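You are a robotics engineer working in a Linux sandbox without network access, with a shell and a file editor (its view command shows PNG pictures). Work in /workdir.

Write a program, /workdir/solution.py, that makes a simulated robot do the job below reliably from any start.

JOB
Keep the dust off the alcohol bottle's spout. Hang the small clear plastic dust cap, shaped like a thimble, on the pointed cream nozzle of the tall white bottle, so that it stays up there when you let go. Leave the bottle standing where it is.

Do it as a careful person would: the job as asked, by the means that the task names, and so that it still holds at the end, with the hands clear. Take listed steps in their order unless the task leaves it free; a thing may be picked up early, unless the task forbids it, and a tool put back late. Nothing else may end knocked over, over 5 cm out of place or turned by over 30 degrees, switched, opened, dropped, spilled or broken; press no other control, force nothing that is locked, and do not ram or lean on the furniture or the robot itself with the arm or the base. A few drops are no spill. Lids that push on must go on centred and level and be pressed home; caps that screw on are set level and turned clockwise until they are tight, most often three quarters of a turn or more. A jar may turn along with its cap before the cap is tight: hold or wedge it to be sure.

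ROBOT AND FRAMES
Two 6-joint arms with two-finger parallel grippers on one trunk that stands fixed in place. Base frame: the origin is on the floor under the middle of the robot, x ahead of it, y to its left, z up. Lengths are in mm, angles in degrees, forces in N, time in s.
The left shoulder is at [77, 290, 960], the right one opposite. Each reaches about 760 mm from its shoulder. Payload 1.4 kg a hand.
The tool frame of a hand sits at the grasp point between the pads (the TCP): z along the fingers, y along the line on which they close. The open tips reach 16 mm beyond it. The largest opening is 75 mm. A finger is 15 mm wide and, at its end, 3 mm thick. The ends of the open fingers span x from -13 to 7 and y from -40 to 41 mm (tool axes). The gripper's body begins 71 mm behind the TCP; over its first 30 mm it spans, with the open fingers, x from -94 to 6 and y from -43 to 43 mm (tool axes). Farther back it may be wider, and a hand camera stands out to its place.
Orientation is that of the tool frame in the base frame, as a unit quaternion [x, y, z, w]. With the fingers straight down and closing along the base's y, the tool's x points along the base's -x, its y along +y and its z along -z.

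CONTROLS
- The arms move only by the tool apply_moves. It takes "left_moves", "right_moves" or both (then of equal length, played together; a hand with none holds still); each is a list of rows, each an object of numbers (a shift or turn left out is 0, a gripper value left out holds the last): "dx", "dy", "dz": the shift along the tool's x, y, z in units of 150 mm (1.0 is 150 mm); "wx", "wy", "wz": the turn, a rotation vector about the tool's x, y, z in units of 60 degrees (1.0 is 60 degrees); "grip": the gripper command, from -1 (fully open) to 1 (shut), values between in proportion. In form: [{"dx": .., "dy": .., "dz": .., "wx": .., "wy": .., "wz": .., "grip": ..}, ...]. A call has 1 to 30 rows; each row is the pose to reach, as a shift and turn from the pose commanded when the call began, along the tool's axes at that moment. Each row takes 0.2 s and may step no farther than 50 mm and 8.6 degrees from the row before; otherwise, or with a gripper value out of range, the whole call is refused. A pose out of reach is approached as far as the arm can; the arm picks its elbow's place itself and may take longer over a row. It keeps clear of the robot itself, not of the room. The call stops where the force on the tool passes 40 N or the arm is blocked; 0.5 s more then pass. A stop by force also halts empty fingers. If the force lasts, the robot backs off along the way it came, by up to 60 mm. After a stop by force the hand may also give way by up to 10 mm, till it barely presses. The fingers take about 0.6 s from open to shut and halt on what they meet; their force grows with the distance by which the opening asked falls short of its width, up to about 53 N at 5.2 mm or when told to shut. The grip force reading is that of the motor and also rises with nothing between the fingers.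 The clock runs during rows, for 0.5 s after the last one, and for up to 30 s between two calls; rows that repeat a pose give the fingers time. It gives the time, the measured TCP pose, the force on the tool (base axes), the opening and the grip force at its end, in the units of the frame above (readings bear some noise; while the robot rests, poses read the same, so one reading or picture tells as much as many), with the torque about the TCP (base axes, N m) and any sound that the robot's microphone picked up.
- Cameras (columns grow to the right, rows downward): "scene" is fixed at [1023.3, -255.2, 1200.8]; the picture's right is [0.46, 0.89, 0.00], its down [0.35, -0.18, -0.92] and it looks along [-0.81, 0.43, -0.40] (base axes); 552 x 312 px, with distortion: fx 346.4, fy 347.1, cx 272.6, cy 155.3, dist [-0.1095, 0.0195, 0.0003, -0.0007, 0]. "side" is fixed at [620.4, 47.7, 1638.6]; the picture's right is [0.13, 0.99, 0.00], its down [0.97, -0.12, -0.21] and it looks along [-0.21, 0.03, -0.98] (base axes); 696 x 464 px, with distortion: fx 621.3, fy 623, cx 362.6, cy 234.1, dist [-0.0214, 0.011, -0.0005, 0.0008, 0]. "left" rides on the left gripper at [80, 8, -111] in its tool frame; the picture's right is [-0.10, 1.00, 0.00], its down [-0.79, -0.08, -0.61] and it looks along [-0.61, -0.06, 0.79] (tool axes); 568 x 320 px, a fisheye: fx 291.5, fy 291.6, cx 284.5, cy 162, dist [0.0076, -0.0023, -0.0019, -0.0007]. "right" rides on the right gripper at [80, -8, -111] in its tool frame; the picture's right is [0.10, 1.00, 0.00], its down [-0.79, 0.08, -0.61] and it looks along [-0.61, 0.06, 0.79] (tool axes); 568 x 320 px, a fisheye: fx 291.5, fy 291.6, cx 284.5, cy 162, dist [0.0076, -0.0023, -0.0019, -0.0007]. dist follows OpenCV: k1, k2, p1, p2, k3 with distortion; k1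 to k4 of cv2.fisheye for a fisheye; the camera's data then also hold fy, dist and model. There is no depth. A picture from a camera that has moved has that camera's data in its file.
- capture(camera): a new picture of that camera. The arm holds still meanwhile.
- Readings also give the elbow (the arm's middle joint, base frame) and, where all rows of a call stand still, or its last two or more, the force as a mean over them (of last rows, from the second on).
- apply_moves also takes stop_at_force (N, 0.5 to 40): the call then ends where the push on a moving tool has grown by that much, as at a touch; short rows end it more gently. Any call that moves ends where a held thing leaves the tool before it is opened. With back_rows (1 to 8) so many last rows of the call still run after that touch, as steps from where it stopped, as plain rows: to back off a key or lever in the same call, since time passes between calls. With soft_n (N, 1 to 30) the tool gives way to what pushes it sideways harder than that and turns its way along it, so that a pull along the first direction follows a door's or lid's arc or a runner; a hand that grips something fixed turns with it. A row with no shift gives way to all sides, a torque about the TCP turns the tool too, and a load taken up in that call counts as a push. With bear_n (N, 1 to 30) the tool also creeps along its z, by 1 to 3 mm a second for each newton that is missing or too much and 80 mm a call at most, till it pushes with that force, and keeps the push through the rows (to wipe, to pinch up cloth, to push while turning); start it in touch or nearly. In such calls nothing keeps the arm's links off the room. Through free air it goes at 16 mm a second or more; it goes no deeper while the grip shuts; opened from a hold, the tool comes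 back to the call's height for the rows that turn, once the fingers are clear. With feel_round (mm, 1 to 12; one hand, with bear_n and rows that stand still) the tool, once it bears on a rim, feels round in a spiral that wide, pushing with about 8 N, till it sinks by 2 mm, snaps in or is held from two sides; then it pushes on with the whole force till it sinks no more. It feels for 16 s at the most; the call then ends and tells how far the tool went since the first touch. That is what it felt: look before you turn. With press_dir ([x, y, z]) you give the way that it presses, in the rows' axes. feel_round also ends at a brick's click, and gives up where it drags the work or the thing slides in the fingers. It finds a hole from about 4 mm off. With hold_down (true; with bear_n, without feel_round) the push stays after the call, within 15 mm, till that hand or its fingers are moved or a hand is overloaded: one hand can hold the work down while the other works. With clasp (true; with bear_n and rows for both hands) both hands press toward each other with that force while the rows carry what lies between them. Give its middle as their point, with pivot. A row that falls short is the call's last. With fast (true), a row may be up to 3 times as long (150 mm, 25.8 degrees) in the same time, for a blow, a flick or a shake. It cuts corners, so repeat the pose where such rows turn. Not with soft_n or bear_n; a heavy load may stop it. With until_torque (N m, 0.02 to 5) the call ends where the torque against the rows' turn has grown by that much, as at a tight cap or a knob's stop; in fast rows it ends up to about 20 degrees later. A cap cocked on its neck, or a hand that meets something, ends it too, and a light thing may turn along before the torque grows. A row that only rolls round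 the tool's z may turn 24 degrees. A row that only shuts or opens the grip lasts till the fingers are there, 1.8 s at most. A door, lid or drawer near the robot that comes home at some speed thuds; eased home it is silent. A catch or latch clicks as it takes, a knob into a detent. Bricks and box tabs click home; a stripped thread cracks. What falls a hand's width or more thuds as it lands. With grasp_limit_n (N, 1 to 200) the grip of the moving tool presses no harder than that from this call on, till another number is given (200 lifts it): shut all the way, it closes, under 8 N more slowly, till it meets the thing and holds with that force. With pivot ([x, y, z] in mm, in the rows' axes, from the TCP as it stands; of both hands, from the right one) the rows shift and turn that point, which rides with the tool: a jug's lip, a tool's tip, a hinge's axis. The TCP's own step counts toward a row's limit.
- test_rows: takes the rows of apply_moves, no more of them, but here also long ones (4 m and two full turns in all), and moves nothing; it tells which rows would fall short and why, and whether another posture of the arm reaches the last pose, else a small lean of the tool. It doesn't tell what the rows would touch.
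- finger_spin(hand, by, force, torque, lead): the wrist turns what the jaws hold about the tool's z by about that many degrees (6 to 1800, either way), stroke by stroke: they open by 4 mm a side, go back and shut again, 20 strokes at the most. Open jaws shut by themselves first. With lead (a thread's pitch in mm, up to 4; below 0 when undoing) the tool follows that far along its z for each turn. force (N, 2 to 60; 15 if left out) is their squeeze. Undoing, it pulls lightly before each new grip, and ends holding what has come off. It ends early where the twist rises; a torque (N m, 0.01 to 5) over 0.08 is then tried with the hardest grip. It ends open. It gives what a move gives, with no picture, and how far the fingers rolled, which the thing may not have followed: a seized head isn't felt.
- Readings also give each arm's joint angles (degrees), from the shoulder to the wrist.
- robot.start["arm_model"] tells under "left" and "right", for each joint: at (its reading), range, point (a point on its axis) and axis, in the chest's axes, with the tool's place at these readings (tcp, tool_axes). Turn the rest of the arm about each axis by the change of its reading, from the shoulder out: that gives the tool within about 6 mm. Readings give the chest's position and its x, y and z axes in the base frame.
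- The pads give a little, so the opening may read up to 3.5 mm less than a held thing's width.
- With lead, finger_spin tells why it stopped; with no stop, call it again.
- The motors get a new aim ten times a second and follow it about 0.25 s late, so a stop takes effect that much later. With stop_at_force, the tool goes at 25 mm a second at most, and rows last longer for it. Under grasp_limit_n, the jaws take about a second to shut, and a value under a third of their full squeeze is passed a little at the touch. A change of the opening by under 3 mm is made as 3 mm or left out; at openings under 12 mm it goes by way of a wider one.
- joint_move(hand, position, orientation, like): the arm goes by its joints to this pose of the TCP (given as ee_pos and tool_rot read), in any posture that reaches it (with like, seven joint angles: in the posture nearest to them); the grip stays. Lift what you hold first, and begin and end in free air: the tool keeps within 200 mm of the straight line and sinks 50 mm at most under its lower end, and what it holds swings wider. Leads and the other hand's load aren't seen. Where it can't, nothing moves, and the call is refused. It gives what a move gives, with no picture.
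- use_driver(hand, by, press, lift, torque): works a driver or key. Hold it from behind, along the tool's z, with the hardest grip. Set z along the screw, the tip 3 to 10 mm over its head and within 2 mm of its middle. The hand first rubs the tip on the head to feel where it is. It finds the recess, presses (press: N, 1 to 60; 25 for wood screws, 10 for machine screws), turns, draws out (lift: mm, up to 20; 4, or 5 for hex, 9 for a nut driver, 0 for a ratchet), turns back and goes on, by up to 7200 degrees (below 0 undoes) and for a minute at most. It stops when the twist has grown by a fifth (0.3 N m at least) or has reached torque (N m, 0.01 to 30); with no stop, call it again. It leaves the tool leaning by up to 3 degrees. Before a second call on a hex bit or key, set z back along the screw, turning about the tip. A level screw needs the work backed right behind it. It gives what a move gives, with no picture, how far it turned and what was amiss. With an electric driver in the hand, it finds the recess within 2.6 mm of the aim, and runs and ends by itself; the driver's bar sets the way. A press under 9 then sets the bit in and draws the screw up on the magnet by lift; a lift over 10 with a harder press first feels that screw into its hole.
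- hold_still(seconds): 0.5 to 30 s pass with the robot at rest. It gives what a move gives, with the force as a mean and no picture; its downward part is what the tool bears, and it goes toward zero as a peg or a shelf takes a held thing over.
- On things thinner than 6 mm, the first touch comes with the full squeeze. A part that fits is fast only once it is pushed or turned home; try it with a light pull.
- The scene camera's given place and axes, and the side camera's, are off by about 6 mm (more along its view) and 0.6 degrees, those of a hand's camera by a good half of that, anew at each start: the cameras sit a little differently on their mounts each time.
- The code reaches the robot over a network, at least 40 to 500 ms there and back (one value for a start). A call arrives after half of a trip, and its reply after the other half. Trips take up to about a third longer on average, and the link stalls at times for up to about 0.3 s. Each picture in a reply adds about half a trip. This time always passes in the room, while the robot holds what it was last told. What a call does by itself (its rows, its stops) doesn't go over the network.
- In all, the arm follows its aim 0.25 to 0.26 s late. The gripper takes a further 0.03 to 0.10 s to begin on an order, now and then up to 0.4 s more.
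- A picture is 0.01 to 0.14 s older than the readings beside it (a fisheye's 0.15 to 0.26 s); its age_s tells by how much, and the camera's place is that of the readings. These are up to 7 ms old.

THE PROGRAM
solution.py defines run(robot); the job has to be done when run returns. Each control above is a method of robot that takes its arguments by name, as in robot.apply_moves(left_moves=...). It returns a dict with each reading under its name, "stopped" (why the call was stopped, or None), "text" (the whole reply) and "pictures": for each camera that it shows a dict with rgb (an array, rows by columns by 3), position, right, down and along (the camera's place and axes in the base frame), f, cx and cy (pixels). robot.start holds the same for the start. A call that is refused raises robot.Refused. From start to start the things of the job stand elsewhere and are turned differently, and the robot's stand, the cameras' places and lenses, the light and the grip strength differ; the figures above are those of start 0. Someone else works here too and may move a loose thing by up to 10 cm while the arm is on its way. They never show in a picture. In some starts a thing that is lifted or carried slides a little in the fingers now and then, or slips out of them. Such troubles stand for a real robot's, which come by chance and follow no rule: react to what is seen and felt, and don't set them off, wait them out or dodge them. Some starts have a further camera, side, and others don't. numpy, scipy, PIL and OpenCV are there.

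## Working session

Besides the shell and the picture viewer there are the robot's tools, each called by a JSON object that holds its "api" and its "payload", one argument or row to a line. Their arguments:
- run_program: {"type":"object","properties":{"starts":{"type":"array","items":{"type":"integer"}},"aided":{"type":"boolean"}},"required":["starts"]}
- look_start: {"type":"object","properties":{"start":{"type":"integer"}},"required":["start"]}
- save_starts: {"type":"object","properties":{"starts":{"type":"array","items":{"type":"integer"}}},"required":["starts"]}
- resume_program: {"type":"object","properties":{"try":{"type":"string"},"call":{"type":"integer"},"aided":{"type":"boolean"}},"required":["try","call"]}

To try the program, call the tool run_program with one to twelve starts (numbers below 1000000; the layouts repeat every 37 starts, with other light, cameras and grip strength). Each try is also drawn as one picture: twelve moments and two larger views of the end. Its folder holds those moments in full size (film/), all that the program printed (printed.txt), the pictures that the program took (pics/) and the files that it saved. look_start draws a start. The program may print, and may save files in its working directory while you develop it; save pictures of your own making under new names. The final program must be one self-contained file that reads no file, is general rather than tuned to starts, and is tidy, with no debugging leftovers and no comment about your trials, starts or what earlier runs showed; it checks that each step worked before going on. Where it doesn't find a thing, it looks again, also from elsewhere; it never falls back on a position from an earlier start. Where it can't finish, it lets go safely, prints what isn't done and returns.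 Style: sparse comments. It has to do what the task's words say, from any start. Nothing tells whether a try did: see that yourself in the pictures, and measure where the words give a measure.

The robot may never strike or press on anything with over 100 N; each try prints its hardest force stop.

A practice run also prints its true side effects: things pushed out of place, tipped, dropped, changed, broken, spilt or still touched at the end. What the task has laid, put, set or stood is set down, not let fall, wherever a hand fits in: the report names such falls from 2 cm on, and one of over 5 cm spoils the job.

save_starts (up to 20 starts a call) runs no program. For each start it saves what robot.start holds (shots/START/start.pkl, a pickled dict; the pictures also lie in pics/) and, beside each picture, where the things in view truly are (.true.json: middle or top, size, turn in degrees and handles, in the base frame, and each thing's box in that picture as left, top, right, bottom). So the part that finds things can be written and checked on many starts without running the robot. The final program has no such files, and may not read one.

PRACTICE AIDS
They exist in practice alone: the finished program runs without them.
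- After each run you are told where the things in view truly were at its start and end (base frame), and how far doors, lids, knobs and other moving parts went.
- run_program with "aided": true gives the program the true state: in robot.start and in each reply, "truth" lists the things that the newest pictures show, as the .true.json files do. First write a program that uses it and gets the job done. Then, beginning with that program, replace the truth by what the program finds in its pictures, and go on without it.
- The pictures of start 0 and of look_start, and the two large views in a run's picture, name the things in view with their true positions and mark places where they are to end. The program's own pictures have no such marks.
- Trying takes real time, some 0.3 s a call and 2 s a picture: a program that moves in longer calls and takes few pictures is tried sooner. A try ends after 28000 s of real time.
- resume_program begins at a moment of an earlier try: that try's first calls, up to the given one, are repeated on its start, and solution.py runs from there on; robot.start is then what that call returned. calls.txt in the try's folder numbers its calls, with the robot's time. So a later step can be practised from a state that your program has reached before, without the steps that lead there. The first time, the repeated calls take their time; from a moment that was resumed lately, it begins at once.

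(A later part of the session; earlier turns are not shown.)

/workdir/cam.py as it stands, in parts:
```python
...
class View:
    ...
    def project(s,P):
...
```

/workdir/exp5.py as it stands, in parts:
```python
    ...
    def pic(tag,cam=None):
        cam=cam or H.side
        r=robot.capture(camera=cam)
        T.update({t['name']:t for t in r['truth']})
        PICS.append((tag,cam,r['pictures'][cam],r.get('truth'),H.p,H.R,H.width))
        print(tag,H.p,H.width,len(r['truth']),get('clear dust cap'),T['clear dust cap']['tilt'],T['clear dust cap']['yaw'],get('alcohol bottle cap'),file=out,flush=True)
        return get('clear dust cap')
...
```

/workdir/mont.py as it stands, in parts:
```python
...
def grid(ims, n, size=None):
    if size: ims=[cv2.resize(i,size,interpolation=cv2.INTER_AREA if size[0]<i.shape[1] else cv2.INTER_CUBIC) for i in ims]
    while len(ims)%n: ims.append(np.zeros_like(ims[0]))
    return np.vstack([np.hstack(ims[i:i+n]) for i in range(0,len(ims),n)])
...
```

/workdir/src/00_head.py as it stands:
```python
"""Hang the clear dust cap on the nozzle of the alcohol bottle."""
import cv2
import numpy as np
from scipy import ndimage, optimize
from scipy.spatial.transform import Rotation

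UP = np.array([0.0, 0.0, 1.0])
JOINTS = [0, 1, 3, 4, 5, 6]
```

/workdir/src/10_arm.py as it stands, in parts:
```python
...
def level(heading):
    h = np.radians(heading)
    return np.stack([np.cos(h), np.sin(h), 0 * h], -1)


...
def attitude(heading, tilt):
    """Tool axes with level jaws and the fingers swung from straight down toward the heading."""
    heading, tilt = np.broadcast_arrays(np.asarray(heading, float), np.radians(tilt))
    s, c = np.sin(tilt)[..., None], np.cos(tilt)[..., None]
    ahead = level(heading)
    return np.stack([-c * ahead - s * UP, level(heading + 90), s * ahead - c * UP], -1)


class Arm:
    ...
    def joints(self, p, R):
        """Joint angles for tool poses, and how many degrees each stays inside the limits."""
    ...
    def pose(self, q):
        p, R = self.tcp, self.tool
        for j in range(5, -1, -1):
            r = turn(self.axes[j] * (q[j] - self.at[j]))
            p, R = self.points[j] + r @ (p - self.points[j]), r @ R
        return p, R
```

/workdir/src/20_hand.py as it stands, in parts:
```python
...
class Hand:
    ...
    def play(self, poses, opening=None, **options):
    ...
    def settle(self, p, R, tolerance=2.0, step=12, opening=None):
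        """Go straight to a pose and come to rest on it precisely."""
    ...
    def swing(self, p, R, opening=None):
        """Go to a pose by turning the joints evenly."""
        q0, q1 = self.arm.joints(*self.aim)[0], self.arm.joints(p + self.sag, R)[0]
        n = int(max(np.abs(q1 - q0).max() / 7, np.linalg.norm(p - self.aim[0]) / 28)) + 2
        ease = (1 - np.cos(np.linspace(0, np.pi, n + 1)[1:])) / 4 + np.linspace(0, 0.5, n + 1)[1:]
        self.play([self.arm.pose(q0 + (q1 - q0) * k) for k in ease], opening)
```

```bash
cd /workdir && cat exp5.py; cat cam.py mont.py show.py; for s in 10 16 21; do echo == $s; ls runs/008_start$s; cat runs/008_start$s/trace.txt; done
```

```text
import pickle
PICS=[]
def run(robot):
    try: run2(robot)
    except Exception as e: print('EXC',repr(e))
    pickle.dump(PICS,open('log.pkl','wb'))
def run2(robot):
    np.set_printoptions(precision=1,suppress=True,linewidth=200)
    st=robot.start
    T={t['name']:t for t in st['truth']}
    get=lambda n:np.array(T[n]['centre'])
    cap=get('clear dust cap'); bot=get('alcohol bottle cap')
    hands={s:Hand(robot,s) for s in ('left','right')}
    H=hands['right']; out=open('trace.txt','w')
    def pic(tag,cam=None):
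        cam=cam or H.side
        r=robot.capture(camera=cam)
        T.update({t['name']:t for t in r['truth']})
        PICS.append((tag,cam,r['pictures'][cam],r.get('truth'),H.p,H.R,H.width))
        print(tag,H.p,H.width,len(r['truth']),get('clear dust cap'),T['clear dust cap']['tilt'],T['clear dust cap']['yaw'],get('alcohol bottle cap'),file=out,flush=True)
        return get('clear dust cap')
    R=attitude(0,45)
    H.swing(cap+[-60,0,110],attitude(0,30)); cap=pic('look'); pic('look','scene')
    H.settle(cap+[-16,0,45],R,opening=48); cap=pic('mid')
    H.settle(cap+[-11,0,22],R); pic('near')
    H.settle(cap+[-11,0,9],R); pic('at')
    H.grip(0,6,grasp_limit_n=12); pic('shut')
    H.move(cap+[-20,0,70]); pic('lifted')
    spot=np.array([min(cap[0]-50,540),cap[1]-15,750.])
    hs=np.arange(-120,-40,5.); q,m=H.arm.joints(spot+[0,0,28],attitude(hs,-38)); R=attitude(hs[m.argmax()],-38)
    H.swing(spot+[0,0,80],R); pic('turned')
    H.settle(spot+[0,0,40],R); pic('above')
    H.move(spot+[0,0,16],step=4); pic('down')
    H.grip(48)
    H.move(H.p-25*R[:,2]+[0,0,45]); cap=pic('back'); pic('back','scene')
    H.move(H.p+[0,0,40])
    bot=get('alcohol bottle cap')
    use='right' if np.linalg.norm((bot-H.arm.base)[:2])<640 else 'left'
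    if use=='left':
        H.swing(np.array([300,-330,1000.]),attitude(0,10)); H=hands['left']
    hd=heading_of(cap-H.arm.base); R=attitude(hd,50)
    G=np.array([0,0,8.])
    top=np.r_[cap[:2],774]
    H.swing(top-60*level(hd)+[0,0,120],attitude(hd,35),opening=48); cap=pic('look2'); top=np.r_[cap[:2],774]
    H.settle(top-30*level(hd)+[0,0,45]-R@G,R); pic('mid2')
    H.settle(top-15*level(hd)+[0,0,20]-R@G,R); pic('near2')
    H.settle(top-R@G,R); pic('at2')
    H.grip(0,6,grasp_limit_n=12); pic('shut2')
    H.move(H.p+[0,0,60]); pic('lifted2')
    hd=heading_of(bot-H.arm.base); R=attitude(hd,52)
    H.move(np.r_[H.p[:2]-30*level(hd)[:2],925])
    tip=np.r_[get('alcohol bottle cap')[:2],888]
    H.swing(tip-70*level(hd)+[0,0,45]-R@G,R); pic('far3'); tip=np.r_[get('alcohol bottle cap')[:2],888]
    H.settle(tip-35*level(hd)+[0,0,36]-R@G,R); c=pic('mid3'); g=c-H.p
    H.settle(tip+[0,0,17+10]-g,R); pic('over3'); pic('over3','scene')
    H.settle(tip+[0,0,17-8]-g,R); pic('in3')
    H.move(tip+[0,0,17-30]-g,step=4); pic('down3')
    H.grip(48); pic('open3')
    H.move(H.p-50*level(hd)+[0,0,15]); pic('back3'); pic('back3','scene')
import numpy as np, cv2
class View:
    def __init__(s,pic):
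        s.pic=pic; s.o=np.array(pic['position'],float)
        u,_,vt=np.linalg.svd(np.array([pic['right'],pic['down'],pic['along']],float)); s.R=u@vt
        s.rgb=pic['rgb']
    def project(s,P):
        c=(np.asarray(P,float)-s.o)@s.R.T; p=s.pic; k=p['dist']
        if p['model']=='fisheye':
            r=np.hypot(c[...,0],c[...,1])+1e-9; t=np.arctan2(r,c[...,2]); t2=t*t
            g=t*(1+t2*(k[0]+t2*(k[1]+t2*(k[2]+t2*k[3]))))/r
            x,y=c[...,0]*g,c[...,1]*g
        else:
            a,b=c[...,0]/c[...,2],c[...,1]/c[...,2]; r2=a*a+b*b
            g=1+r2*(k[0]+r2*(k[1]+r2*k[4]))
            x=a*g+2*k[2]*a*b+k[3]*(r2+2*a*a); y=b*g+k[2]*(r2+2*b*b)+2*k[3]*a*b
        return np.stack([p['f']*x+p['cx'],p['fy']*y+p['cy']],-1)
import cv2, numpy as np, sys
def grid(ims, n, size=None):
    if size: ims=[cv2.resize(i,size,interpolation=cv2.INTER_AREA if size[0]<i.shape[1] else cv2.INTER_CUBIC) for i in ims]
    while len(ims)%n: ims.append(np.zeros_like(ims[0]))
    return np.vstack([np.hstack(ims[i:i+n]) for i in range(0,len(ims),n)])
if __name__=='__main__':
    cam=sys.argv[1]; a,b=int(sys.argv[2]),int(sys.argv[3])
    ims=[]
    for i in range(a,b):
        im=cv2.imread(f'shots/{i}/pics/000_{cam}.png'); cv2.putText(im,str(i),(5,20),0,0.7,(0,0,255),2); ims.append(im)
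    cv2.imwrite(f'view/m_{cam}.png',grid(ims,3))
import pickle,cv2,numpy as np,sys
from mont import grid
P=pickle.load(open(sys.argv[1]+'/log.pkl','rb'))
tags=sys.argv[2].split(',') if len(sys.argv)>2 else None
ims=[]
for tag,cam,pic,tr,p,R,w in P:
    if tags and tag not in tags: continue
    im=pic['rgb'][:,:,::-1].copy()
    if cam in('left','right') and pic['down'][2]>0: im=im[::-1,::-1].copy()
    im=cv2.resize(im,(568,320)); cv2.putText(im,tag,(5,20),0,0.7,(0,0,255),2); ims.append(im)
cv2.imwrite('view/a.png',grid(ims,3))
== 10
calls.txt
film
film.png
log.pkl
pics
printed.txt
solution.py
trace.txt
look [ 477.  -117.9  875.1] 75.0 16 [ 537. -120.  761.] 89 -90.0 [623.  30. 868.]
look [ 477.  -117.9  875.1] 75.0 16 [ 537. -120.  761.] 89 -90.0 [623.  30. 868.]
mid [ 520.9 -119.9  806.6] 48.0 16 [ 537. -120.  761.] 89 -90.0 [623.  30. 868.]
near [ 525.  -119.7  782.5] 48.0 16 [ 537. -120.  761.] 89 -90.0 [623.  30. 868.]
at [ 527.7 -120.   770.2] 48.0 16 [ 537. -120.  761.] 89 -90.0 [623.  30. 868.]
shut [ 527.6 -120.1  770. ] 20.4 16 [ 537. -120.  761.] 89 -90.0 [623.  30. 868.]
lifted [ 518.1 -121.8  825.2] 20.4 16 [ 528. -123.  815.] 89 -90.0 [623.  30. 868.]
turned [ 487.  -135.7  833.4] 20.4 16 [ 485. -125.  820.] 171 -170.0 [623.  30. 868.]
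above [ 485.3 -134.3  789.5] 20.4 16 [ 483. -125.  776.] 172 -171.0 [623.  30. 868.]
down [ 488.3 -133.6  781. ] 20.4 16 [ 486. -124.  768.] 172 -171.0 [623.  30. 868.]
back [ 487.9 -147.   841.4] 48.4 16 [ 486. -126.  767.] 180 -171.0 [623.  30. 868.]
back [ 487.9 -147.   841.4] 48.4 16 [ 486. -126.  767.] 180 -171.0 [623.  30. 868.]
look2 [443.6 -80.1 896.8] 48.0 16 [ 486. -126.  767.] 180 -171.0 [623.  30. 868.]
mid2 [ 460.6 -100.4  823.6] 48.0 16 [ 486. -126.  767.] 180 -171.0 [623.  30. 868.]
near2 [ 471.  -110.7  798.6] 48.0 16 [ 487. -126.  767.] 180 -170.0 [623.  30. 868.]
== 16
calls.txt
film
film.png
log.pkl
pics
printed.txt
solution.py
trace.txt
look [473.5 -19.7 874.8] 74.9 16 [537. -20. 761.] 89 -90.0 [476. 135. 868.]
look [473.5 -19.7 874.8] 74.9 16 [537. -20. 761.] 89 -90.0 [476. 135. 868.]
mid [520.4 -20.7 805. ] 48.0 16 [537. -20. 761.] 89 -90.0 [476. 135. 868.]
near [525.1 -19.3 783.6] 48.0 16 [537. -20. 761.] 89 -90.0 [476. 135. 868.]
at [526.3 -19.7 770.1] 48.0 16 [537. -20. 761.] 89 -90.0 [476. 135. 868.]
shut [526.6 -20.  770. ] 20.7 16 [538. -21. 761.] 88 -90.0 [476. 135. 868.]
lifted [517.7 -22.  825.8] 20.7 16 [530. -23. 816.] 89 -90.0 [476. 135. 868.]
turned [488.  -34.1 833.9] 20.7 16 [485. -27. 819.] 171 -161.0 [476. 135. 868.]
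above [486.8 -36.  790.3] 20.3 16 [485. -30. 775.] 172 -175.0 [476. 135. 868.]
down [488.5 -33.3 782.7] 20.3 16 [487. -28. 768.] 172 -175.0 [476. 135. 868.]
back [489.9 -44.1 842.4] 48.4 16 [487. -32. 767.] 180 -175.0 [476. 135. 868.]
back [489.9 -44.1 842.4] 48.4 16 [487. -32. 767.] 180 -175.0 [476. 135. 868.]
look2 [437.3 -63.9 891.5] 48.4 16 [487. -32. 767.] 180 -175.0 [476. 135. 868.]
mid2 [456.2 -51.8 824.3] 48.4 16 [487. -32. 767.] 180 -175.0 [476. 135. 868.]
near2 [469.  -42.9 799.1] 48.4 16 [487. -32. 767.] 180 -175.0 [476. 135. 868.]
at2 [483.  -36.  779.6] 48.4 16 [487. -32. 767.] 180 -175.0 [476. 135. 868.]
shut2 [482.8 -35.5 779.5] 20.3 16 [488. -32. 767.] 180 -175.0 [476. 135. 868.]
lifted2 [480.6 -35.8 831.8] 20.3 16 [485. -33. 819.] 179 -175.0 [476. 135. 868.]
far3 [424.4  80.2 941.9] 20.3 16 [427.  86. 927.] 178 -161.0 [476. 135. 868.]
mid3 [448.2 106.6 929.8] 20.3 16 [452. 112. 914.] 178 -161.0 [476. 135. 868.]
over3 [448.7 107.8 929.8] 20.3 16 [452. 113. 914.] 178 -161.0 [476. 135. 868.]
over3 [448.7 107.8 929.8] 20.3 16 [452. 113. 914.] 178 -161.0 [476. 135. 868.]
in3 [449.2 108.4 930.3] 20.3 16 [453. 114. 915.] 178 -161.0 [476. 135. 868.]
down3 [449.2 108.5 930.4] 20.3 16 [453. 114. 915.] 178 -161.0 [476. 135. 868.]
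open3 [450.  107.8 930.8] 48.4 16 [438. 107. 770.] 180 -140.0 [476. 135. 868.]
back3 [394.7  41.2 950. ] 48.4 16 [438. 107. 770.] 180 -140.0 [476. 135. 868.]
back3 [394.7  41.2 950. ] 48.4 16 [438. 107. 770.] 180 -140.0 [476. 135. 868.]
== 21
calls.txt
film
film.png
log.pkl
pics
printed.txt
solution.py
trace.txt
look [576.3 -16.3 875.7] 75.0 16 [637. -20. 761.] 89 -90.0 [601. 130. 868.]
look [576.3 -16.3 875.7] 75.0 16 [637. -20. 761.] 89 -90.0 [601. 130. 868.]
mid [621.2 -18.8 806.1] 48.0 16 [637. -20. 761.] 89 -90.0 [601. 130. 868.]
near [625.9 -20.8 781.5] 48.0 16 [637. -20. 761.] 89 -90.0 [601. 130. 868.]
at [628.  -19.2 771.7] 48.0 16 [637. -20. 761.] 89 -90.0 [601. 130. 868.]
shut [626.9 -19.9 771.1] 20.7 16 [637. -21. 761.] 89 -91.0 [601. 130. 868.]
lifted [618.5 -21.9 822.8] 20.7 16 [629. -24. 811.] 89 -91.0 [601. 130. 868.]
turned [540.2 -34.  833.8] 20.7 16 [538. -26. 815.] 168 -169.0 [601. 130. 868.]
above [540.7 -35.1 788.3] 20.7 16 [539. -28. 770.] 169 -170.0 [601. 130. 868.]
down [543.1 -33.  786. ] 20.7 16 [542. -26. 768.] 171 -170.0 [601. 130. 868.]
back [540.5 -47.1 841.7] 47.7 16 [541. -29. 767.] 180 -170.0 [601. 130. 868.]
back [540.5 -47.1 841.7] 47.7 16 [541. -29. 767.] 180 -170.0 [601. 130. 868.]
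look2 [491.4   7.3 899.1] 48.0 16 [541. -29. 767.] 180 -170.0 [601. 130. 868.]
mid2 [510.6  -8.9 822.5] 48.0 16 [541. -29. 767.] 180 -170.0 [601. 130. 868.]
near2 [523.9 -17.1 799.5] 48.0 16 [541. -29. 767.] 180 -170.0 [601. 130. 868.]
at2 [537.1 -25.5 780.2] 48.0 16 [541. -29. 767.] 180 -170.0 [601. 130. 868.]
shut2 [536.8 -26.  780. ] 21.0 16 [548. -22. 767.] 178 -170.0 [601. 130. 868.]
lifted2 [534.4 -24.7 828.8] 20.8 16 [545. -20. 815.] 178 -170.0 [601. 130. 868.]
far3 [527.3 150.8 933.7] 20.8 16 [536. 151. 922.] 177 -153.0 [601. 130. 868.]
mid3 [561.6 141.9 930.1] 21.0 16 [571. 143. 918.] 177 -153.0 [601. 130. 868.]
over3 [591.5 130.2 927.8] 21.0 16 [601. 132. 916.] 177 -153.0 [601. 130. 868.]
over3 [591.5 130.2 927.8] 21.0 16 [601. 132. 916.] 177 -153.0 [601. 130. 868.]
in3 [595.4 126.8 917.7] 20.8 16 [606. 129. 907.] 174 -153.0 [599. 130. 869.]
down3 [601.1 125.5 917.2] 20.8 16 [612. 127. 907.] 171 -152.0 [605. 128. 869.]
open3 [588.5 129.7 894.9] 47.9 16 [697. 201. 764.] 88 -35.0 [601. 130. 868.]
back3 [533.6 146.4 899.5] 47.9 16 [697. 201. 764.] 88 -35.0 [601. 130. 868.]
back3 [533.6 146.4 899.5] 47.9 16 [697. 201. 764.] 88 -35.0 [601. 130. 868.]
```

View /workdir/runs/008_start10/film.png

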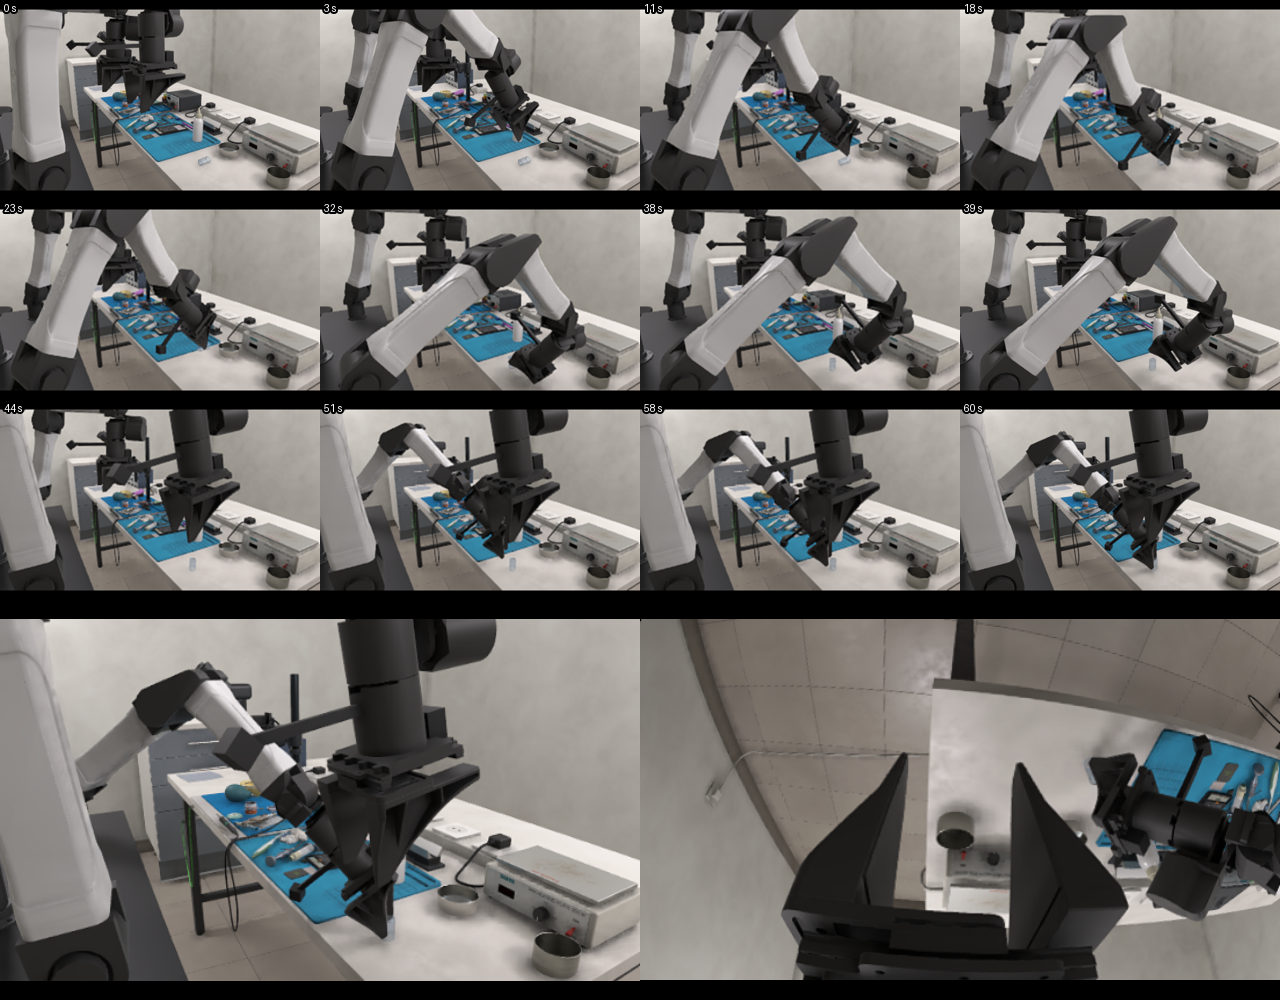

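```bash
cd /workdir && cat runs/008_start10/printed.txt; tail -5 runs/008_start10/calls.txt; echo; cat runs/008_start16/printed.txt; tail -22 runs/008_start16/calls.txt; python show.py runs/008_start21 at2,shut2,lifted2,mid3,over3,in3,down3,open3
```

```text
EXC Trouble('the left hand stopped: stopped in row 5 (left hand): the force on the tool passed its limit at 40 N (the readings are from after the stop); the commanded pose is now the measured one')
30 51.5 s capture
31 55.2 s apply_moves
32 58.5 s apply_moves
33 58.6 s capture
34 60.1 s apply_moves

39 77.3 s apply_moves
40 79.5 s apply_moves
41 79.9 s capture
42 81.9 s apply_moves
43 83.2 s apply_moves
44 83.6 s capture
45 84.8 s apply_moves
46 85.8 s apply_moves
47 87.1 s apply_moves
48 87.4 s capture
49 87.9 s capture
50 89.0 s apply_moves
51 90.1 s apply_moves
52 91.4 s apply_moves
53 91.8 s capture
54 93.0 s apply_moves
55 93.3 s capture
56 96.2 s apply_moves
57 96.5 s capture
58 98.5 s apply_moves
59 98.8 s capture
60 99.4 s capture
```

View /workdir/view/a.png

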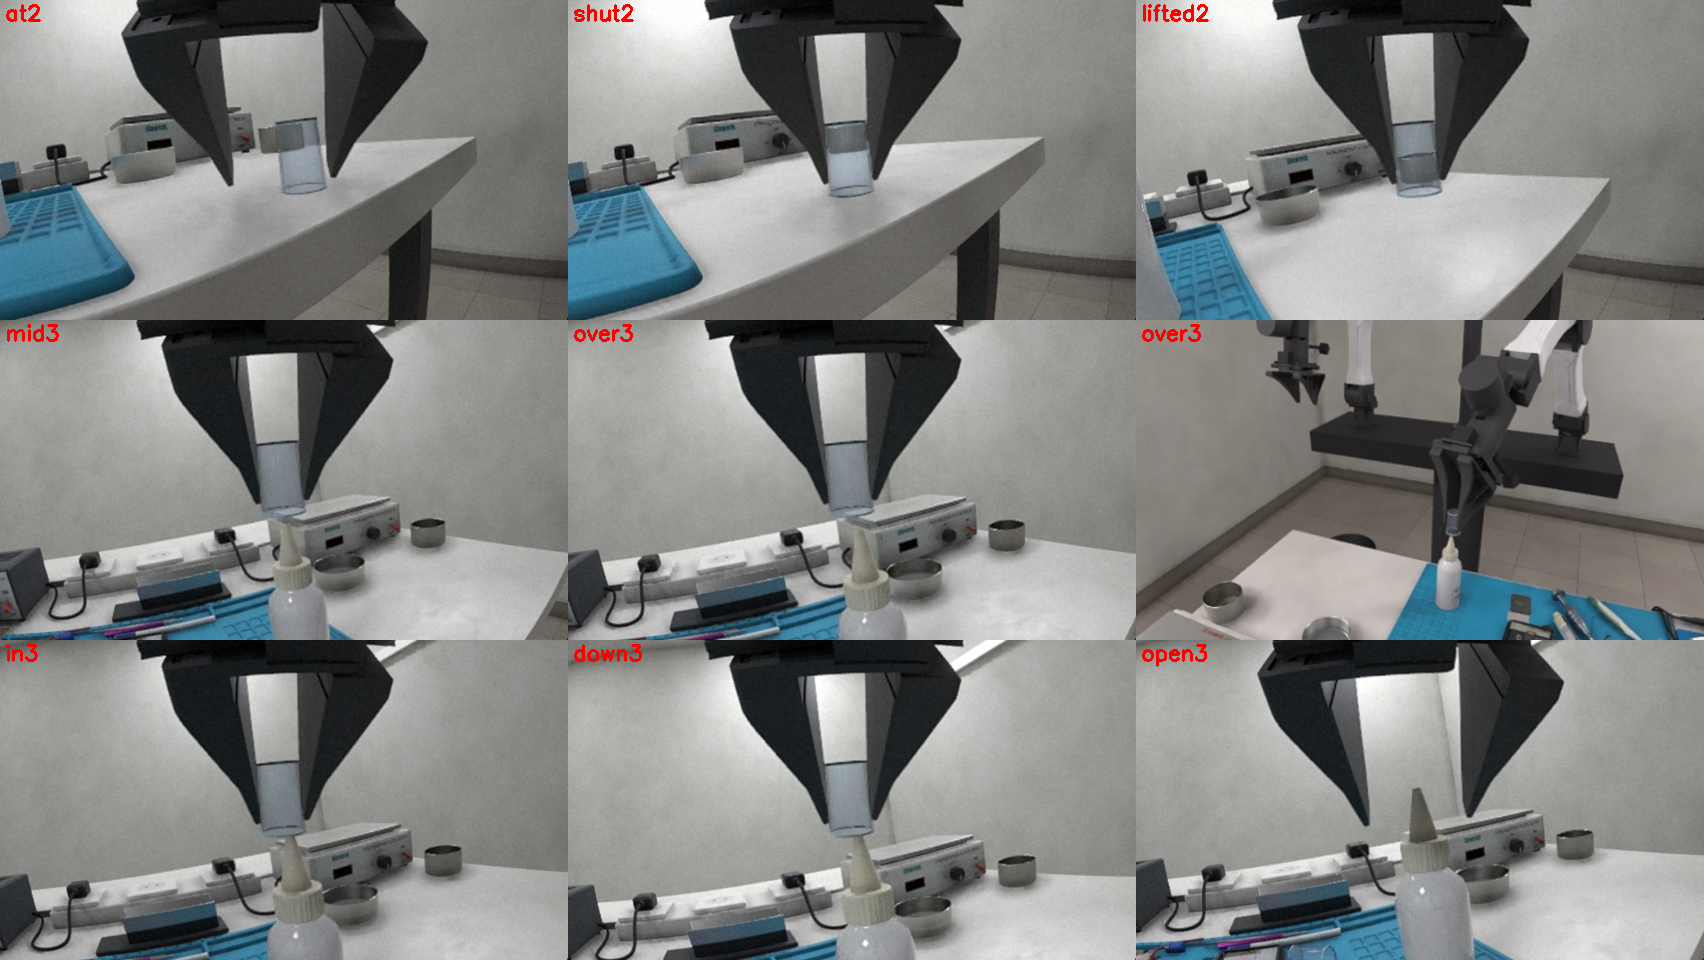

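```bash
cd /workdir && ls runs/008_start10/film runs/008_start16/film; python - <<'E'
import cv2,glob
from mont import grid
a=sorted(glob.glob('runs/008_start10/film/*'))
b=sorted(glob.glob('runs/008_start16/film/*'))
ims=[cv2.imread(f) for f in a[-3:]+b[-5:-2]]
print([i.shape for i in ims])
cv2.imwrite('view/a.png',grid(ims,3,(640,360)))
E
python - <<'E'
import pickle,numpy as np
st=pickle.load(open('/workdir/shots/10/start.pkl','rb'))
import json
for t in json.load(open('/workdir/shots/10/pics/000_side.true.json')) if True else []:
    print(t if isinstance(t,str) else (t['name'],t['centre'],t['size']))
E
```

```text
runs/008_start10/film:
00_0s.png
01_3s.png
02_11s.png
03_18s.png
04_23s.png
05_32s.png
06_38s.png
07_39s.png
08_44s.png
09_51s.png
10_58s.png
11_60s.png

runs/008_start16/film:
00_0s.png
01_9s.png
02_16s.png
03_30s.png
04_43s.png
05_55s.png
06_60s.png
07_75s.png
08_87s.png
09_93s.png
10_99s.png
11_100s.png
[(400, 640, 3), (400, 640, 3), (400, 640, 3), (400, 640, 3), (400, 640, 3), (400, 640, 3)]
time_s
things
```

View /workdir/view/a.png

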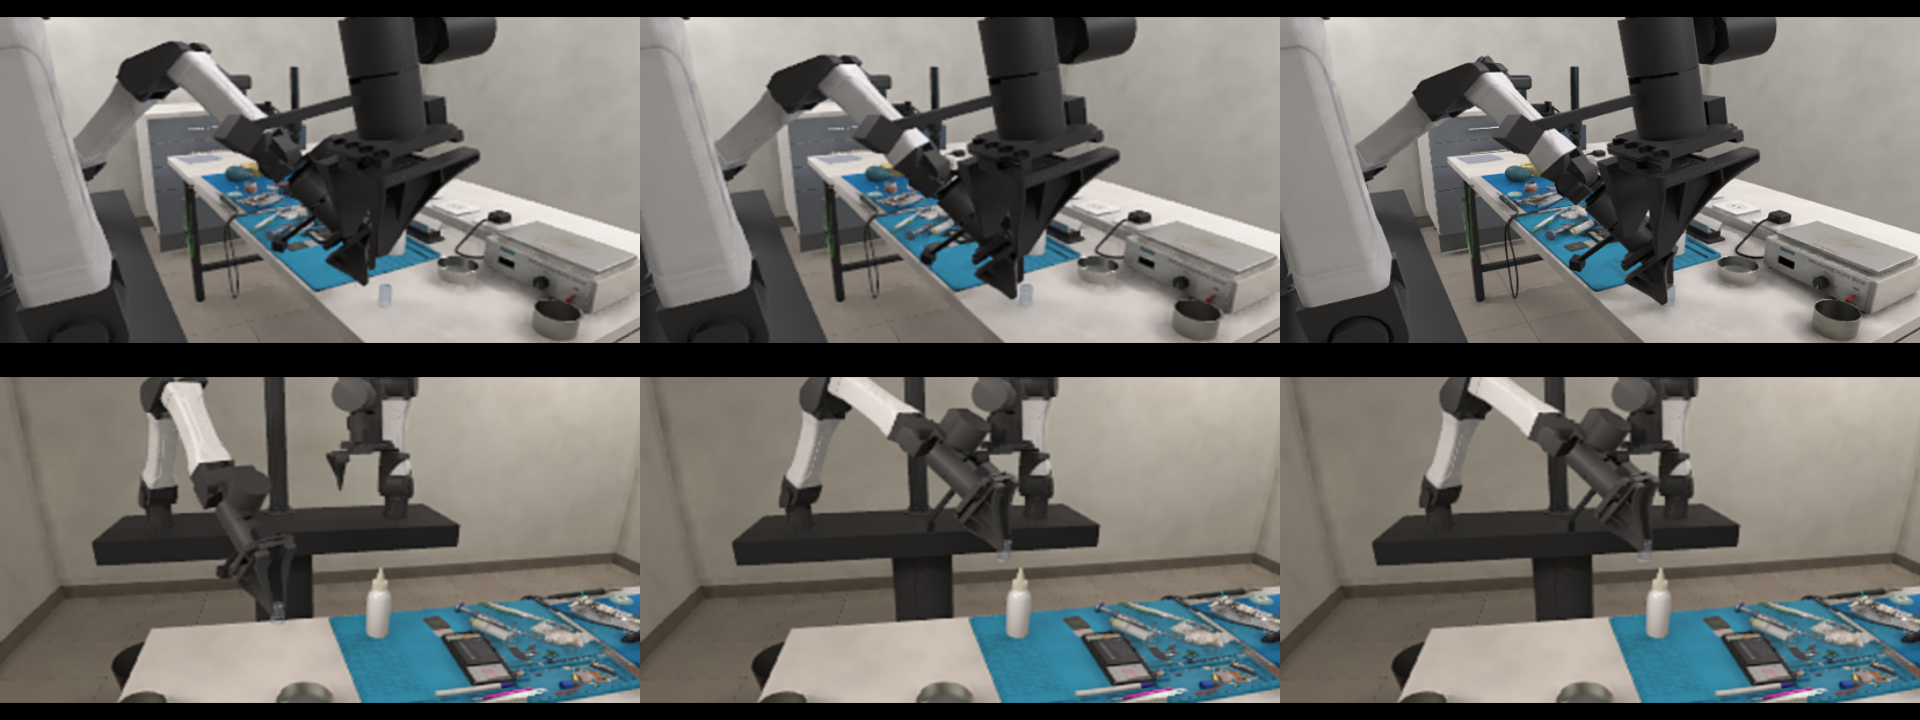

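```bash
cd /workdir && cat > exp6.py <<'E'

def run(robot):
    np.set_printoptions(precision=2,suppress=True,linewidth=200)
    out=open('trace.txt','w')
    L,Rr=Hand(robot,'left'),Hand(robot,'right')
    Rr.swing(np.array([300,-380,1030.]),attitude(0,10))
    H=L
    D=np.array([0.35, 1.0, -0.8, -0.55, 0.5, 0.35])
    for rad in (480,640):
        hd=-15; R=attitude(hd,48); p=H.arm.base+rad*level(hd)+[0,0,965]
        H.swing(p,R); H.settle(p,R)
        q=H.arm.joints(p,R)[0]
        for j in range(6):
            d=np.zeros(6); d[j]=abs(D[j]); v=H.arm.pose(q+d)[0]-H.arm.pose(q)[0]
            print('J',j,v@level(hd),v@level(hd+90),v[2],file=out)
        for A in (0,0.8,1.1,1.4,1.7):
            for sgn in (-1,1):
                a,b=(p,p-[0,0,14]) if sgn<0 else (p-[0,0,14],p)
                H.settle(a,R); p0=H.p; q0=H.q
                qa=H.arm.joints(a+H.sag,R)[0]; qb=H.arm.joints(b+H.sag,R)[0]
                n=8
                H.play([H.arm.pose(qa+(qb-qa)*min(k/6,1)+A*D*(-1)**k*(k<9)) for k in range(1,10)])
                e=H.p-p0-(b-a)
                print(rad,A,sgn,'err rad/lat/z %.1f %.1f %.1f'%(e@level(hd),e@level(hd+90),e[2]),'dq',(qb-qa),'lag',(qb-qa)-(H.q-q0),file=out,flush=True)
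E
cat src/00_head.py src/10_arm.py src/20_hand.py exp6.py > solution.py
```

```text
(no output)
```

{"api": "run_program", "payload": {
  "starts": [21,4],
  "aided": true
}}

```text
start 21: the program ran to its end; ended at 186 s after 61 calls; force stops 0; side effects: none; picture: runs/009_start21/film.png
truly, at the start (base frame, mm): clear dust cap middle [637.0, -20.0, 761.0], turned -90.0 degrees; alcohol bottle cap middle [601.0, 130.0, 868.0], turned 169.0 degrees; alcohol bottle middle [601.0, 130.0, 806.0], turned 169.0 degrees; stencil case middle [562.0, 250.0, 754.0], turned -90.0 degrees; grey screwdriver middle [579.0, 343.0, 761.0], turned 125.0 degrees; plastic pry pick middle [595.0, 250.0, 753.0], turned -90.0 degrees; flux syringe cap middle [579.0, 310.0, 762.0], turned 118.0 degrees; earpiece speaker middle [604.0, 298.0, 754.0], turned -89.0 degrees; flux syringe middle [612.0, 328.0, 762.0], turned 118.0 degrees
truly, at the end (base frame, mm): clear dust cap middle [637.0, -20.0, 761.0], turned -90.0 degrees; alcohol bottle cap middle [601.0, 130.0, 868.0], turned 169.0 degrees; alcohol bottle middle [601.0, 130.0, 806.0], turned 169.0 degrees; marker pen middle [753.0, 222.0, 757.0], turned -1.0 degrees; phone battery middle [667.0, 270.0, 760.0], turned -91.0 degrees; opened phone middle [679.0, 268.0, 757.0], turned -91.0 degrees; plastic pry pick middle [595.0, 250.0, 753.0], turned -90.0 degrees; marker pen cap middle [753.0, 272.0, 757.0], turned -1.0 degrees; purple screwdriver middle [771.0, 253.0, 757.0], turned 2.0 degrees; tweezers arm middle [777.0, 261.0, 757.0], turned to -0.0 degrees (shut 0.0, open 3.0); tweezers middle [777.0, 268.0, 754.0], turned -177.0 degrees; iron stand middle [835.0, 215.0, 772.0],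 turned -90.0 degrees; stencil case middle [562.0, 250.0, 754.0], turned -90.0 degrees; steel dipping dish middle [755.0, -10.0, 764.0], turned -90.0 degrees; earpiece speaker middle [604.0, 298.0, 754.0], turned -89.0 degrees; vibration motor middle [731.0, 307.0, 754.0], turned -90.0 degrees
truly, parts that move: tweezers arm turns from 0 (shut) to 3 (open) degrees: -0 at the start, -0 to -0 on the way, -0 at the end

start 4: the program ran to its end; ended at 194 s after 66 calls; force stops 0; side effects: none; picture: runs/009_start4/film.png
truly, at the start (base frame, mm): clear dust cap middle [587.0, -70.0, 761.0], turned -90.0 degrees; alcohol bottle cap middle [523.0, 31.0, 868.0], turned 96.0 degrees; alcohol bottle middle [523.0, 31.0, 806.0], turned 96.0 degrees; stencil case middle [512.0, 200.0, 754.0], turned -90.0 degrees; grey screwdriver middle [529.0, 293.0, 761.0], turned 125.0 degrees; plastic pry pick middle [545.0, 200.0, 753.0], turned -90.0 degrees; flux syringe cap middle [529.0, 260.0, 762.0], turned 118.0 degrees; earpiece speaker middle [554.0, 248.0, 754.0], turned -89.0 degrees; flux syringe middle [562.0, 278.0, 762.0], turned 118.0 degrees
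truly, at the end (base frame, mm): clear dust cap middle [587.0, -70.0, 761.0], turned -90.0 degrees; alcohol bottle cap middle [523.0, 31.0, 868.0], turned 96.0 degrees; marker pen middle [703.0, 172.0, 757.0], turned -1.0 degrees; tweezers arm middle [727.0, 211.0, 757.0], turned to -0.0 degrees (shut 0.0, open 3.0); marker pen cap middle [703.0, 222.0, 757.0], turned -1.0 degrees; purple screwdriver middle [721.0, 203.0, 757.0], turned 2.0 degrees; opened phone middle [629.0, 218.0, 757.0], turned -91.0 degrees; iron stand middle [785.0, 165.0, 772.0], turned -90.0 degrees; tweezers middle [727.0, 218.0, 754.0], turned -177.0 degrees; phone battery middle [617.0, 220.0, 760.0], turned -91.0 degrees; vibration motor middle [681.0, 257.0, 754.0], turned -90.0 degrees; alcohol bottle middle [523.0, 31.0, 806.0], turned 96.0 degrees; plastic pry pick middle [545.0, 200.0, 753.0], turned -90.0 degrees; proximity sensor middle [684.0, 287.0, 754.0], turned -90.0 degrees; flex cable middle [633.0, 289.0, 755.0], turned -90.0 degrees; earpiece speaker middle [554.0, 248.0, 754.0], turned -89.0 degrees
truly, parts that move: tweezers arm turns from 0 (shut) to 3 (open) degrees: -0 at the start, -0 to -0 on the way, -0 at the end
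```

```bash
cd /workdir && cat runs/009_start21/trace.txt; grep -v '^J' runs/009_start4/trace.txt | sed 's/dq.*lag/lag/'
```

```text
J 0 -0.00878233374322835 -2.932781425516182 0.0
J 1 0.016644649257666632 1.2675132460699252e-06 -8.030562228275357
J 2 -3.5407208269575583 -0.0002696308309178099 -5.488754004904308
J 3 -1.8632873667319287 -0.00014189193257437184 -1.4236929159084184
J 4 -0.004871350522370258 1.4510467070118267 0.00428043412784973
J 5 0.0004522285323286232 -0.26864888153190003 0.0004593865901370009
480 0 -1 err rad/lat/z 2.3 0.1 9.2 dq [ 0.    0.75  2.33 -3.07  0.    0.  ] lag [ 0.    0.45  0.93 -0.57  0.    0.  ]
480 0 1 err rad/lat/z 0.2 -0.3 -7.7 dq [ 0.   -0.75 -2.32  3.08  0.    0.  ] lag [-0.1  -0.65 -0.62  0.68  0.    0.  ]
480 0.8 -1 err rad/lat/z -0.6 0.3 0.8 dq [ 0.    0.76  2.32 -3.08  0.    0.  ] lag [ 0.    0.06  0.12 -0.48  0.    0.  ]
480 0.8 1 err rad/lat/z 4.5 0.9 1.3 dq [ 0.   -0.75 -2.32  3.07  0.    0.  ] lag [ 0.3  -0.55  0.78  0.17  0.4   0.2 ]
480 1.1 -1 err rad/lat/z 0.2 0.3 2.1 dq [ 0.    0.76  2.32 -3.08  0.    0.  ] lag [ 0.1   0.26  0.02  0.02  0.1  -0.1 ]
480 1.1 1 err rad/lat/z 0.7 -1.0 -2.6 dq [ 0.   -0.76 -2.32  3.08  0.    0.  ] lag [-0.2  -0.46  0.08 -0.02 -0.3  -0.1 ]
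480 1.4 -1 err rad/lat/z 2.4 -0.3 0.7 dq [ 0.    0.75  2.32 -3.08  0.    0.  ] lag [ 0.   -0.25  0.42  0.12  0.   -0.1 ]
480 1.4 1 err rad/lat/z -1.0 -0.6 -2.8 dq [ 0.   -0.76 -2.32  3.08  0.    0.  ] lag [-0.1  -0.06 -0.42  0.18  0.    0.1 ]
480 1.7 -1 err rad/lat/z -0.1 0.2 -2.5 dq [ 0.    0.77  2.31 -3.08  0.    0.  ] lag [ 0.1  -0.53  0.31 -0.38  0.2   0.2 ]
480 1.7 1 err rad/lat/z 2.1 0.0 -2.2 dq [ 0.   -0.76 -2.31  3.08  0.    0.  ] lag [ 0.   -0.66  0.59 -0.22 -0.1   0.  ]
J 0 -0.011625243923024402 -3.910160147145735 0.0
J 1 -0.007724173380308632 -7.454714000945121e-07 -10.822947234948629
J 2 -1.8610046118759662 -0.00017960831306850574 -5.481941147340308
J 3 -1.863287360084121 -0.00017982862455104262 -1.4236929203707405
J 4 -0.004888455558178315 1.4510466824267036 0.004269250874699537
J 5 0.0004522285591982276 -0.26864888153861805 0.00045938259574995755
640 0 -1 err rad/lat/z -0.1 0.2 -5.1 dq [ 0.   -2.16  7.41 -5.25  0.    0.  ] lag [ 0.   -1.46  2.21 -1.55  0.    0.  ]
640 0 1 err rad/lat/z -0.8 0.4 6.1 dq [ 0.    1.59 -6.26  4.67  0.    0.  ] lag [ 0.    0.99 -1.06  0.67  0.    0.  ]
640 0.8 -1 err rad/lat/z -0.1 1.0 -6.5 dq [ 0.   -1.36  5.81 -4.45  0.    0.  ] lag [ 0.   -0.66  0.01  0.05  0.1   0.  ]
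640 0.8 1 err rad/lat/z -0.7 0.0 -1.2 dq [ 0.    1.71 -6.5   4.79  0.    0.  ] lag [-0.1  -0.29  0.4  -0.61  0.    0.  ]
640 1.1 -1 err rad/lat/z 0.2 -0.3 -9.2 dq [ 0.   -1.7   6.47 -4.78  0.    0.  ] lag [ 0.   -0.1  -1.73  1.42  0.   -0.1 ]
640 1.1 1 err rad/lat/z 0.8 0.4 1.8 dq [ 0.    1.9  -6.89  4.99  0.    0.  ] lag [ 0.   -0.4   1.21 -0.81 -0.4  -0.1 ]
640 1.4 -1 err rad/lat/z -0.3 -1.4 -9.5 dq [ 0.   -1.93  6.93 -5.01  0.    0.  ] lag [-0.1  -0.93  0.03 -0.01  0.1   0.  ]
640 1.4 1 err rad/lat/z -1.0 -2.8 0.8 dq [ 0.    1.78 -6.65  4.87  0.    0.  ] lag [-0.3   0.38 -0.45 -0.03  0.1  -0.1 ]
640 1.7 -1 err rad/lat/z -1.0 -1.5 -11.2 dq [ 0.   -1.64  6.36 -4.72  0.    0.  ] lag [-0.2   0.16 -2.54  1.58 -0.2  -0.3 ]
640 1.7 1 err rad/lat/z 0.5 -1.4 -4.5 dq [ 0.    1.63 -6.34  4.71  0.    0.  ] lag [-0.3  -0.47 -0.04  0.21 -0.7  -0.2 ]
480 0 -1 err rad/lat/z -2.2 -0.6 3.8 lag [-0.1   0.76  0.02 -0.58  0.   -0.1 ]
480 0 1 err rad/lat/z -1.4 0.3 -8.5 lag [ 0.1  -0.65 -0.73  0.57  0.    0.  ]
480 0.8 -1 err rad/lat/z -1.8 1.3 -0.6 lag [ 0.2   0.15 -0.18 -0.38  0.1   0.  ]
480 0.8 1 err rad/lat/z -0.2 0.0 -3.5 lag [ 0.   -0.38 -0.3   0.38  0.    0.  ]
480 1.1 -1 err rad/lat/z -1.6 -0.2 -0.5 lag [ 0.    0.17 -0.19 -0.18  0.   -0.2 ]
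480 1.1 1 err rad/lat/z 2.2 0.9 1.3 lag [ 0.2  -0.16  0.18  0.48  0.1   0.1 ]
480 1.4 -1 err rad/lat/z 0.8 0.4 0.6 lag [ 0.   -0.14  0.32 -0.18 -0.1  -0.1 ]
480 1.4 1 err rad/lat/z 1.1 -0.3 -1.2 lag [-0.1  -0.26 -0.12  0.48 -0.3  -0.4 ]
480 1.7 -1 err rad/lat/z -0.3 0.3 -1.6 lag [ 0.   -0.04 -0.28  0.32 -0.2  -0.1 ]
480 1.7 1 err rad/lat/z 0.7 0.1 -3.3 lag [-0.1  -0.36 -0.21  0.38 -0.3  -0.2 ]
640 0 -1 err rad/lat/z -0.8 0.1 -10.4 lag [ 0.   -1.9   2.17 -1.78  0.    0.  ]
640 0 1 err rad/lat/z -1.1 0.9 -0.7 lag [ 0.1   1.45 -2.88  1.83  0.    0.  ]
640 0.8 -1 err rad/lat/z 1.8 0.1 0.3 lag [ 0.   -0.48  0.75 -0.07 -0.1   0.  ]
640 0.8 1 err rad/lat/z -2.4 0.7 -5.6 lag [ 0.    1.   -2.99  1.58  0.    0.1 ]
640 1.1 -1 err rad/lat/z -1.9 0.5 -12.5 lag [-0.1  -0.44 -1.35  0.58 -0.4   0.1 ]
640 1.1 1 err rad/lat/z 0.7 -0.2 -18.2 lag [ 0.   -1.04 -1.6   1.44 -0.1   0.2 ]
640 1.4 -1 err rad/lat/z -0.0 -1.8 -0.2 lag [-0.2  -1.64  3.27 -2.33 -0.1   0.1 ]
640 1.4 1 err rad/lat/z 2.4 0.8 -2.6 lag [ 0.1  -0.94  1.4  -0.36 -0.1  -0.2 ]
640 1.7 -1 err rad/lat/z -1.0 -1.1 3.2 lag [-0.2  -1.66  4.13 -2.77 -0.3  -0.2 ]
640 1.7 1 err rad/lat/z -0.5 1.0 -5.1 lag [ 0.    1.4  -3.9   2.69 -0.2   0.  ]
```

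```bash
cd /workdir && cat > crop2.py <<'E'
import pickle,cv2,numpy as np,sys,glob
from mont import grid
from cam import View
def crop(pic,P,mm=45,out=210):
    v=View(pic); c=v.project(P); d=np.linalg.norm(P-v.o); h=max(8,int(mm*pic['f']/d))
    im=cv2.getRectSubPix(pic['rgb'],(2*h,2*h),(float(c[0]),float(c[1])))[:,:,::-1]
    if pic['model']=='fisheye' and pic['down'][2]>0: im=im[::-1,::-1]
    return cv2.resize(im,(out,out),interpolation=cv2.INTER_CUBIC)
if __name__=='__main__':
    tags=sys.argv[1].split(','); ims=[]
    for r in sys.argv[2:]:
        P=pickle.load(open(r+'/log.pkl','rb'))
        for t in tags:
            t,_,cam=t.partition(':')
            e=[x for x in P if x[0]==t and (x[1]==cam if cam else x[1] in('left','right'))]
            c=e and [k for k in e[0][3] if k['name']=='clear dust cap']
            ims.append(crop(e[0][2],np.array(c[0]['centre'],float)) if c else np.zeros((210,210,3),np.uint8))
    cv2.imwrite('view/a.png',grid(ims,len(tags)))
E
python crop2.py look,mid,at,shut,above,back,look2,near2,back3 runs/008_start{2,3,5,27,36}
```

```text
(no output)
```

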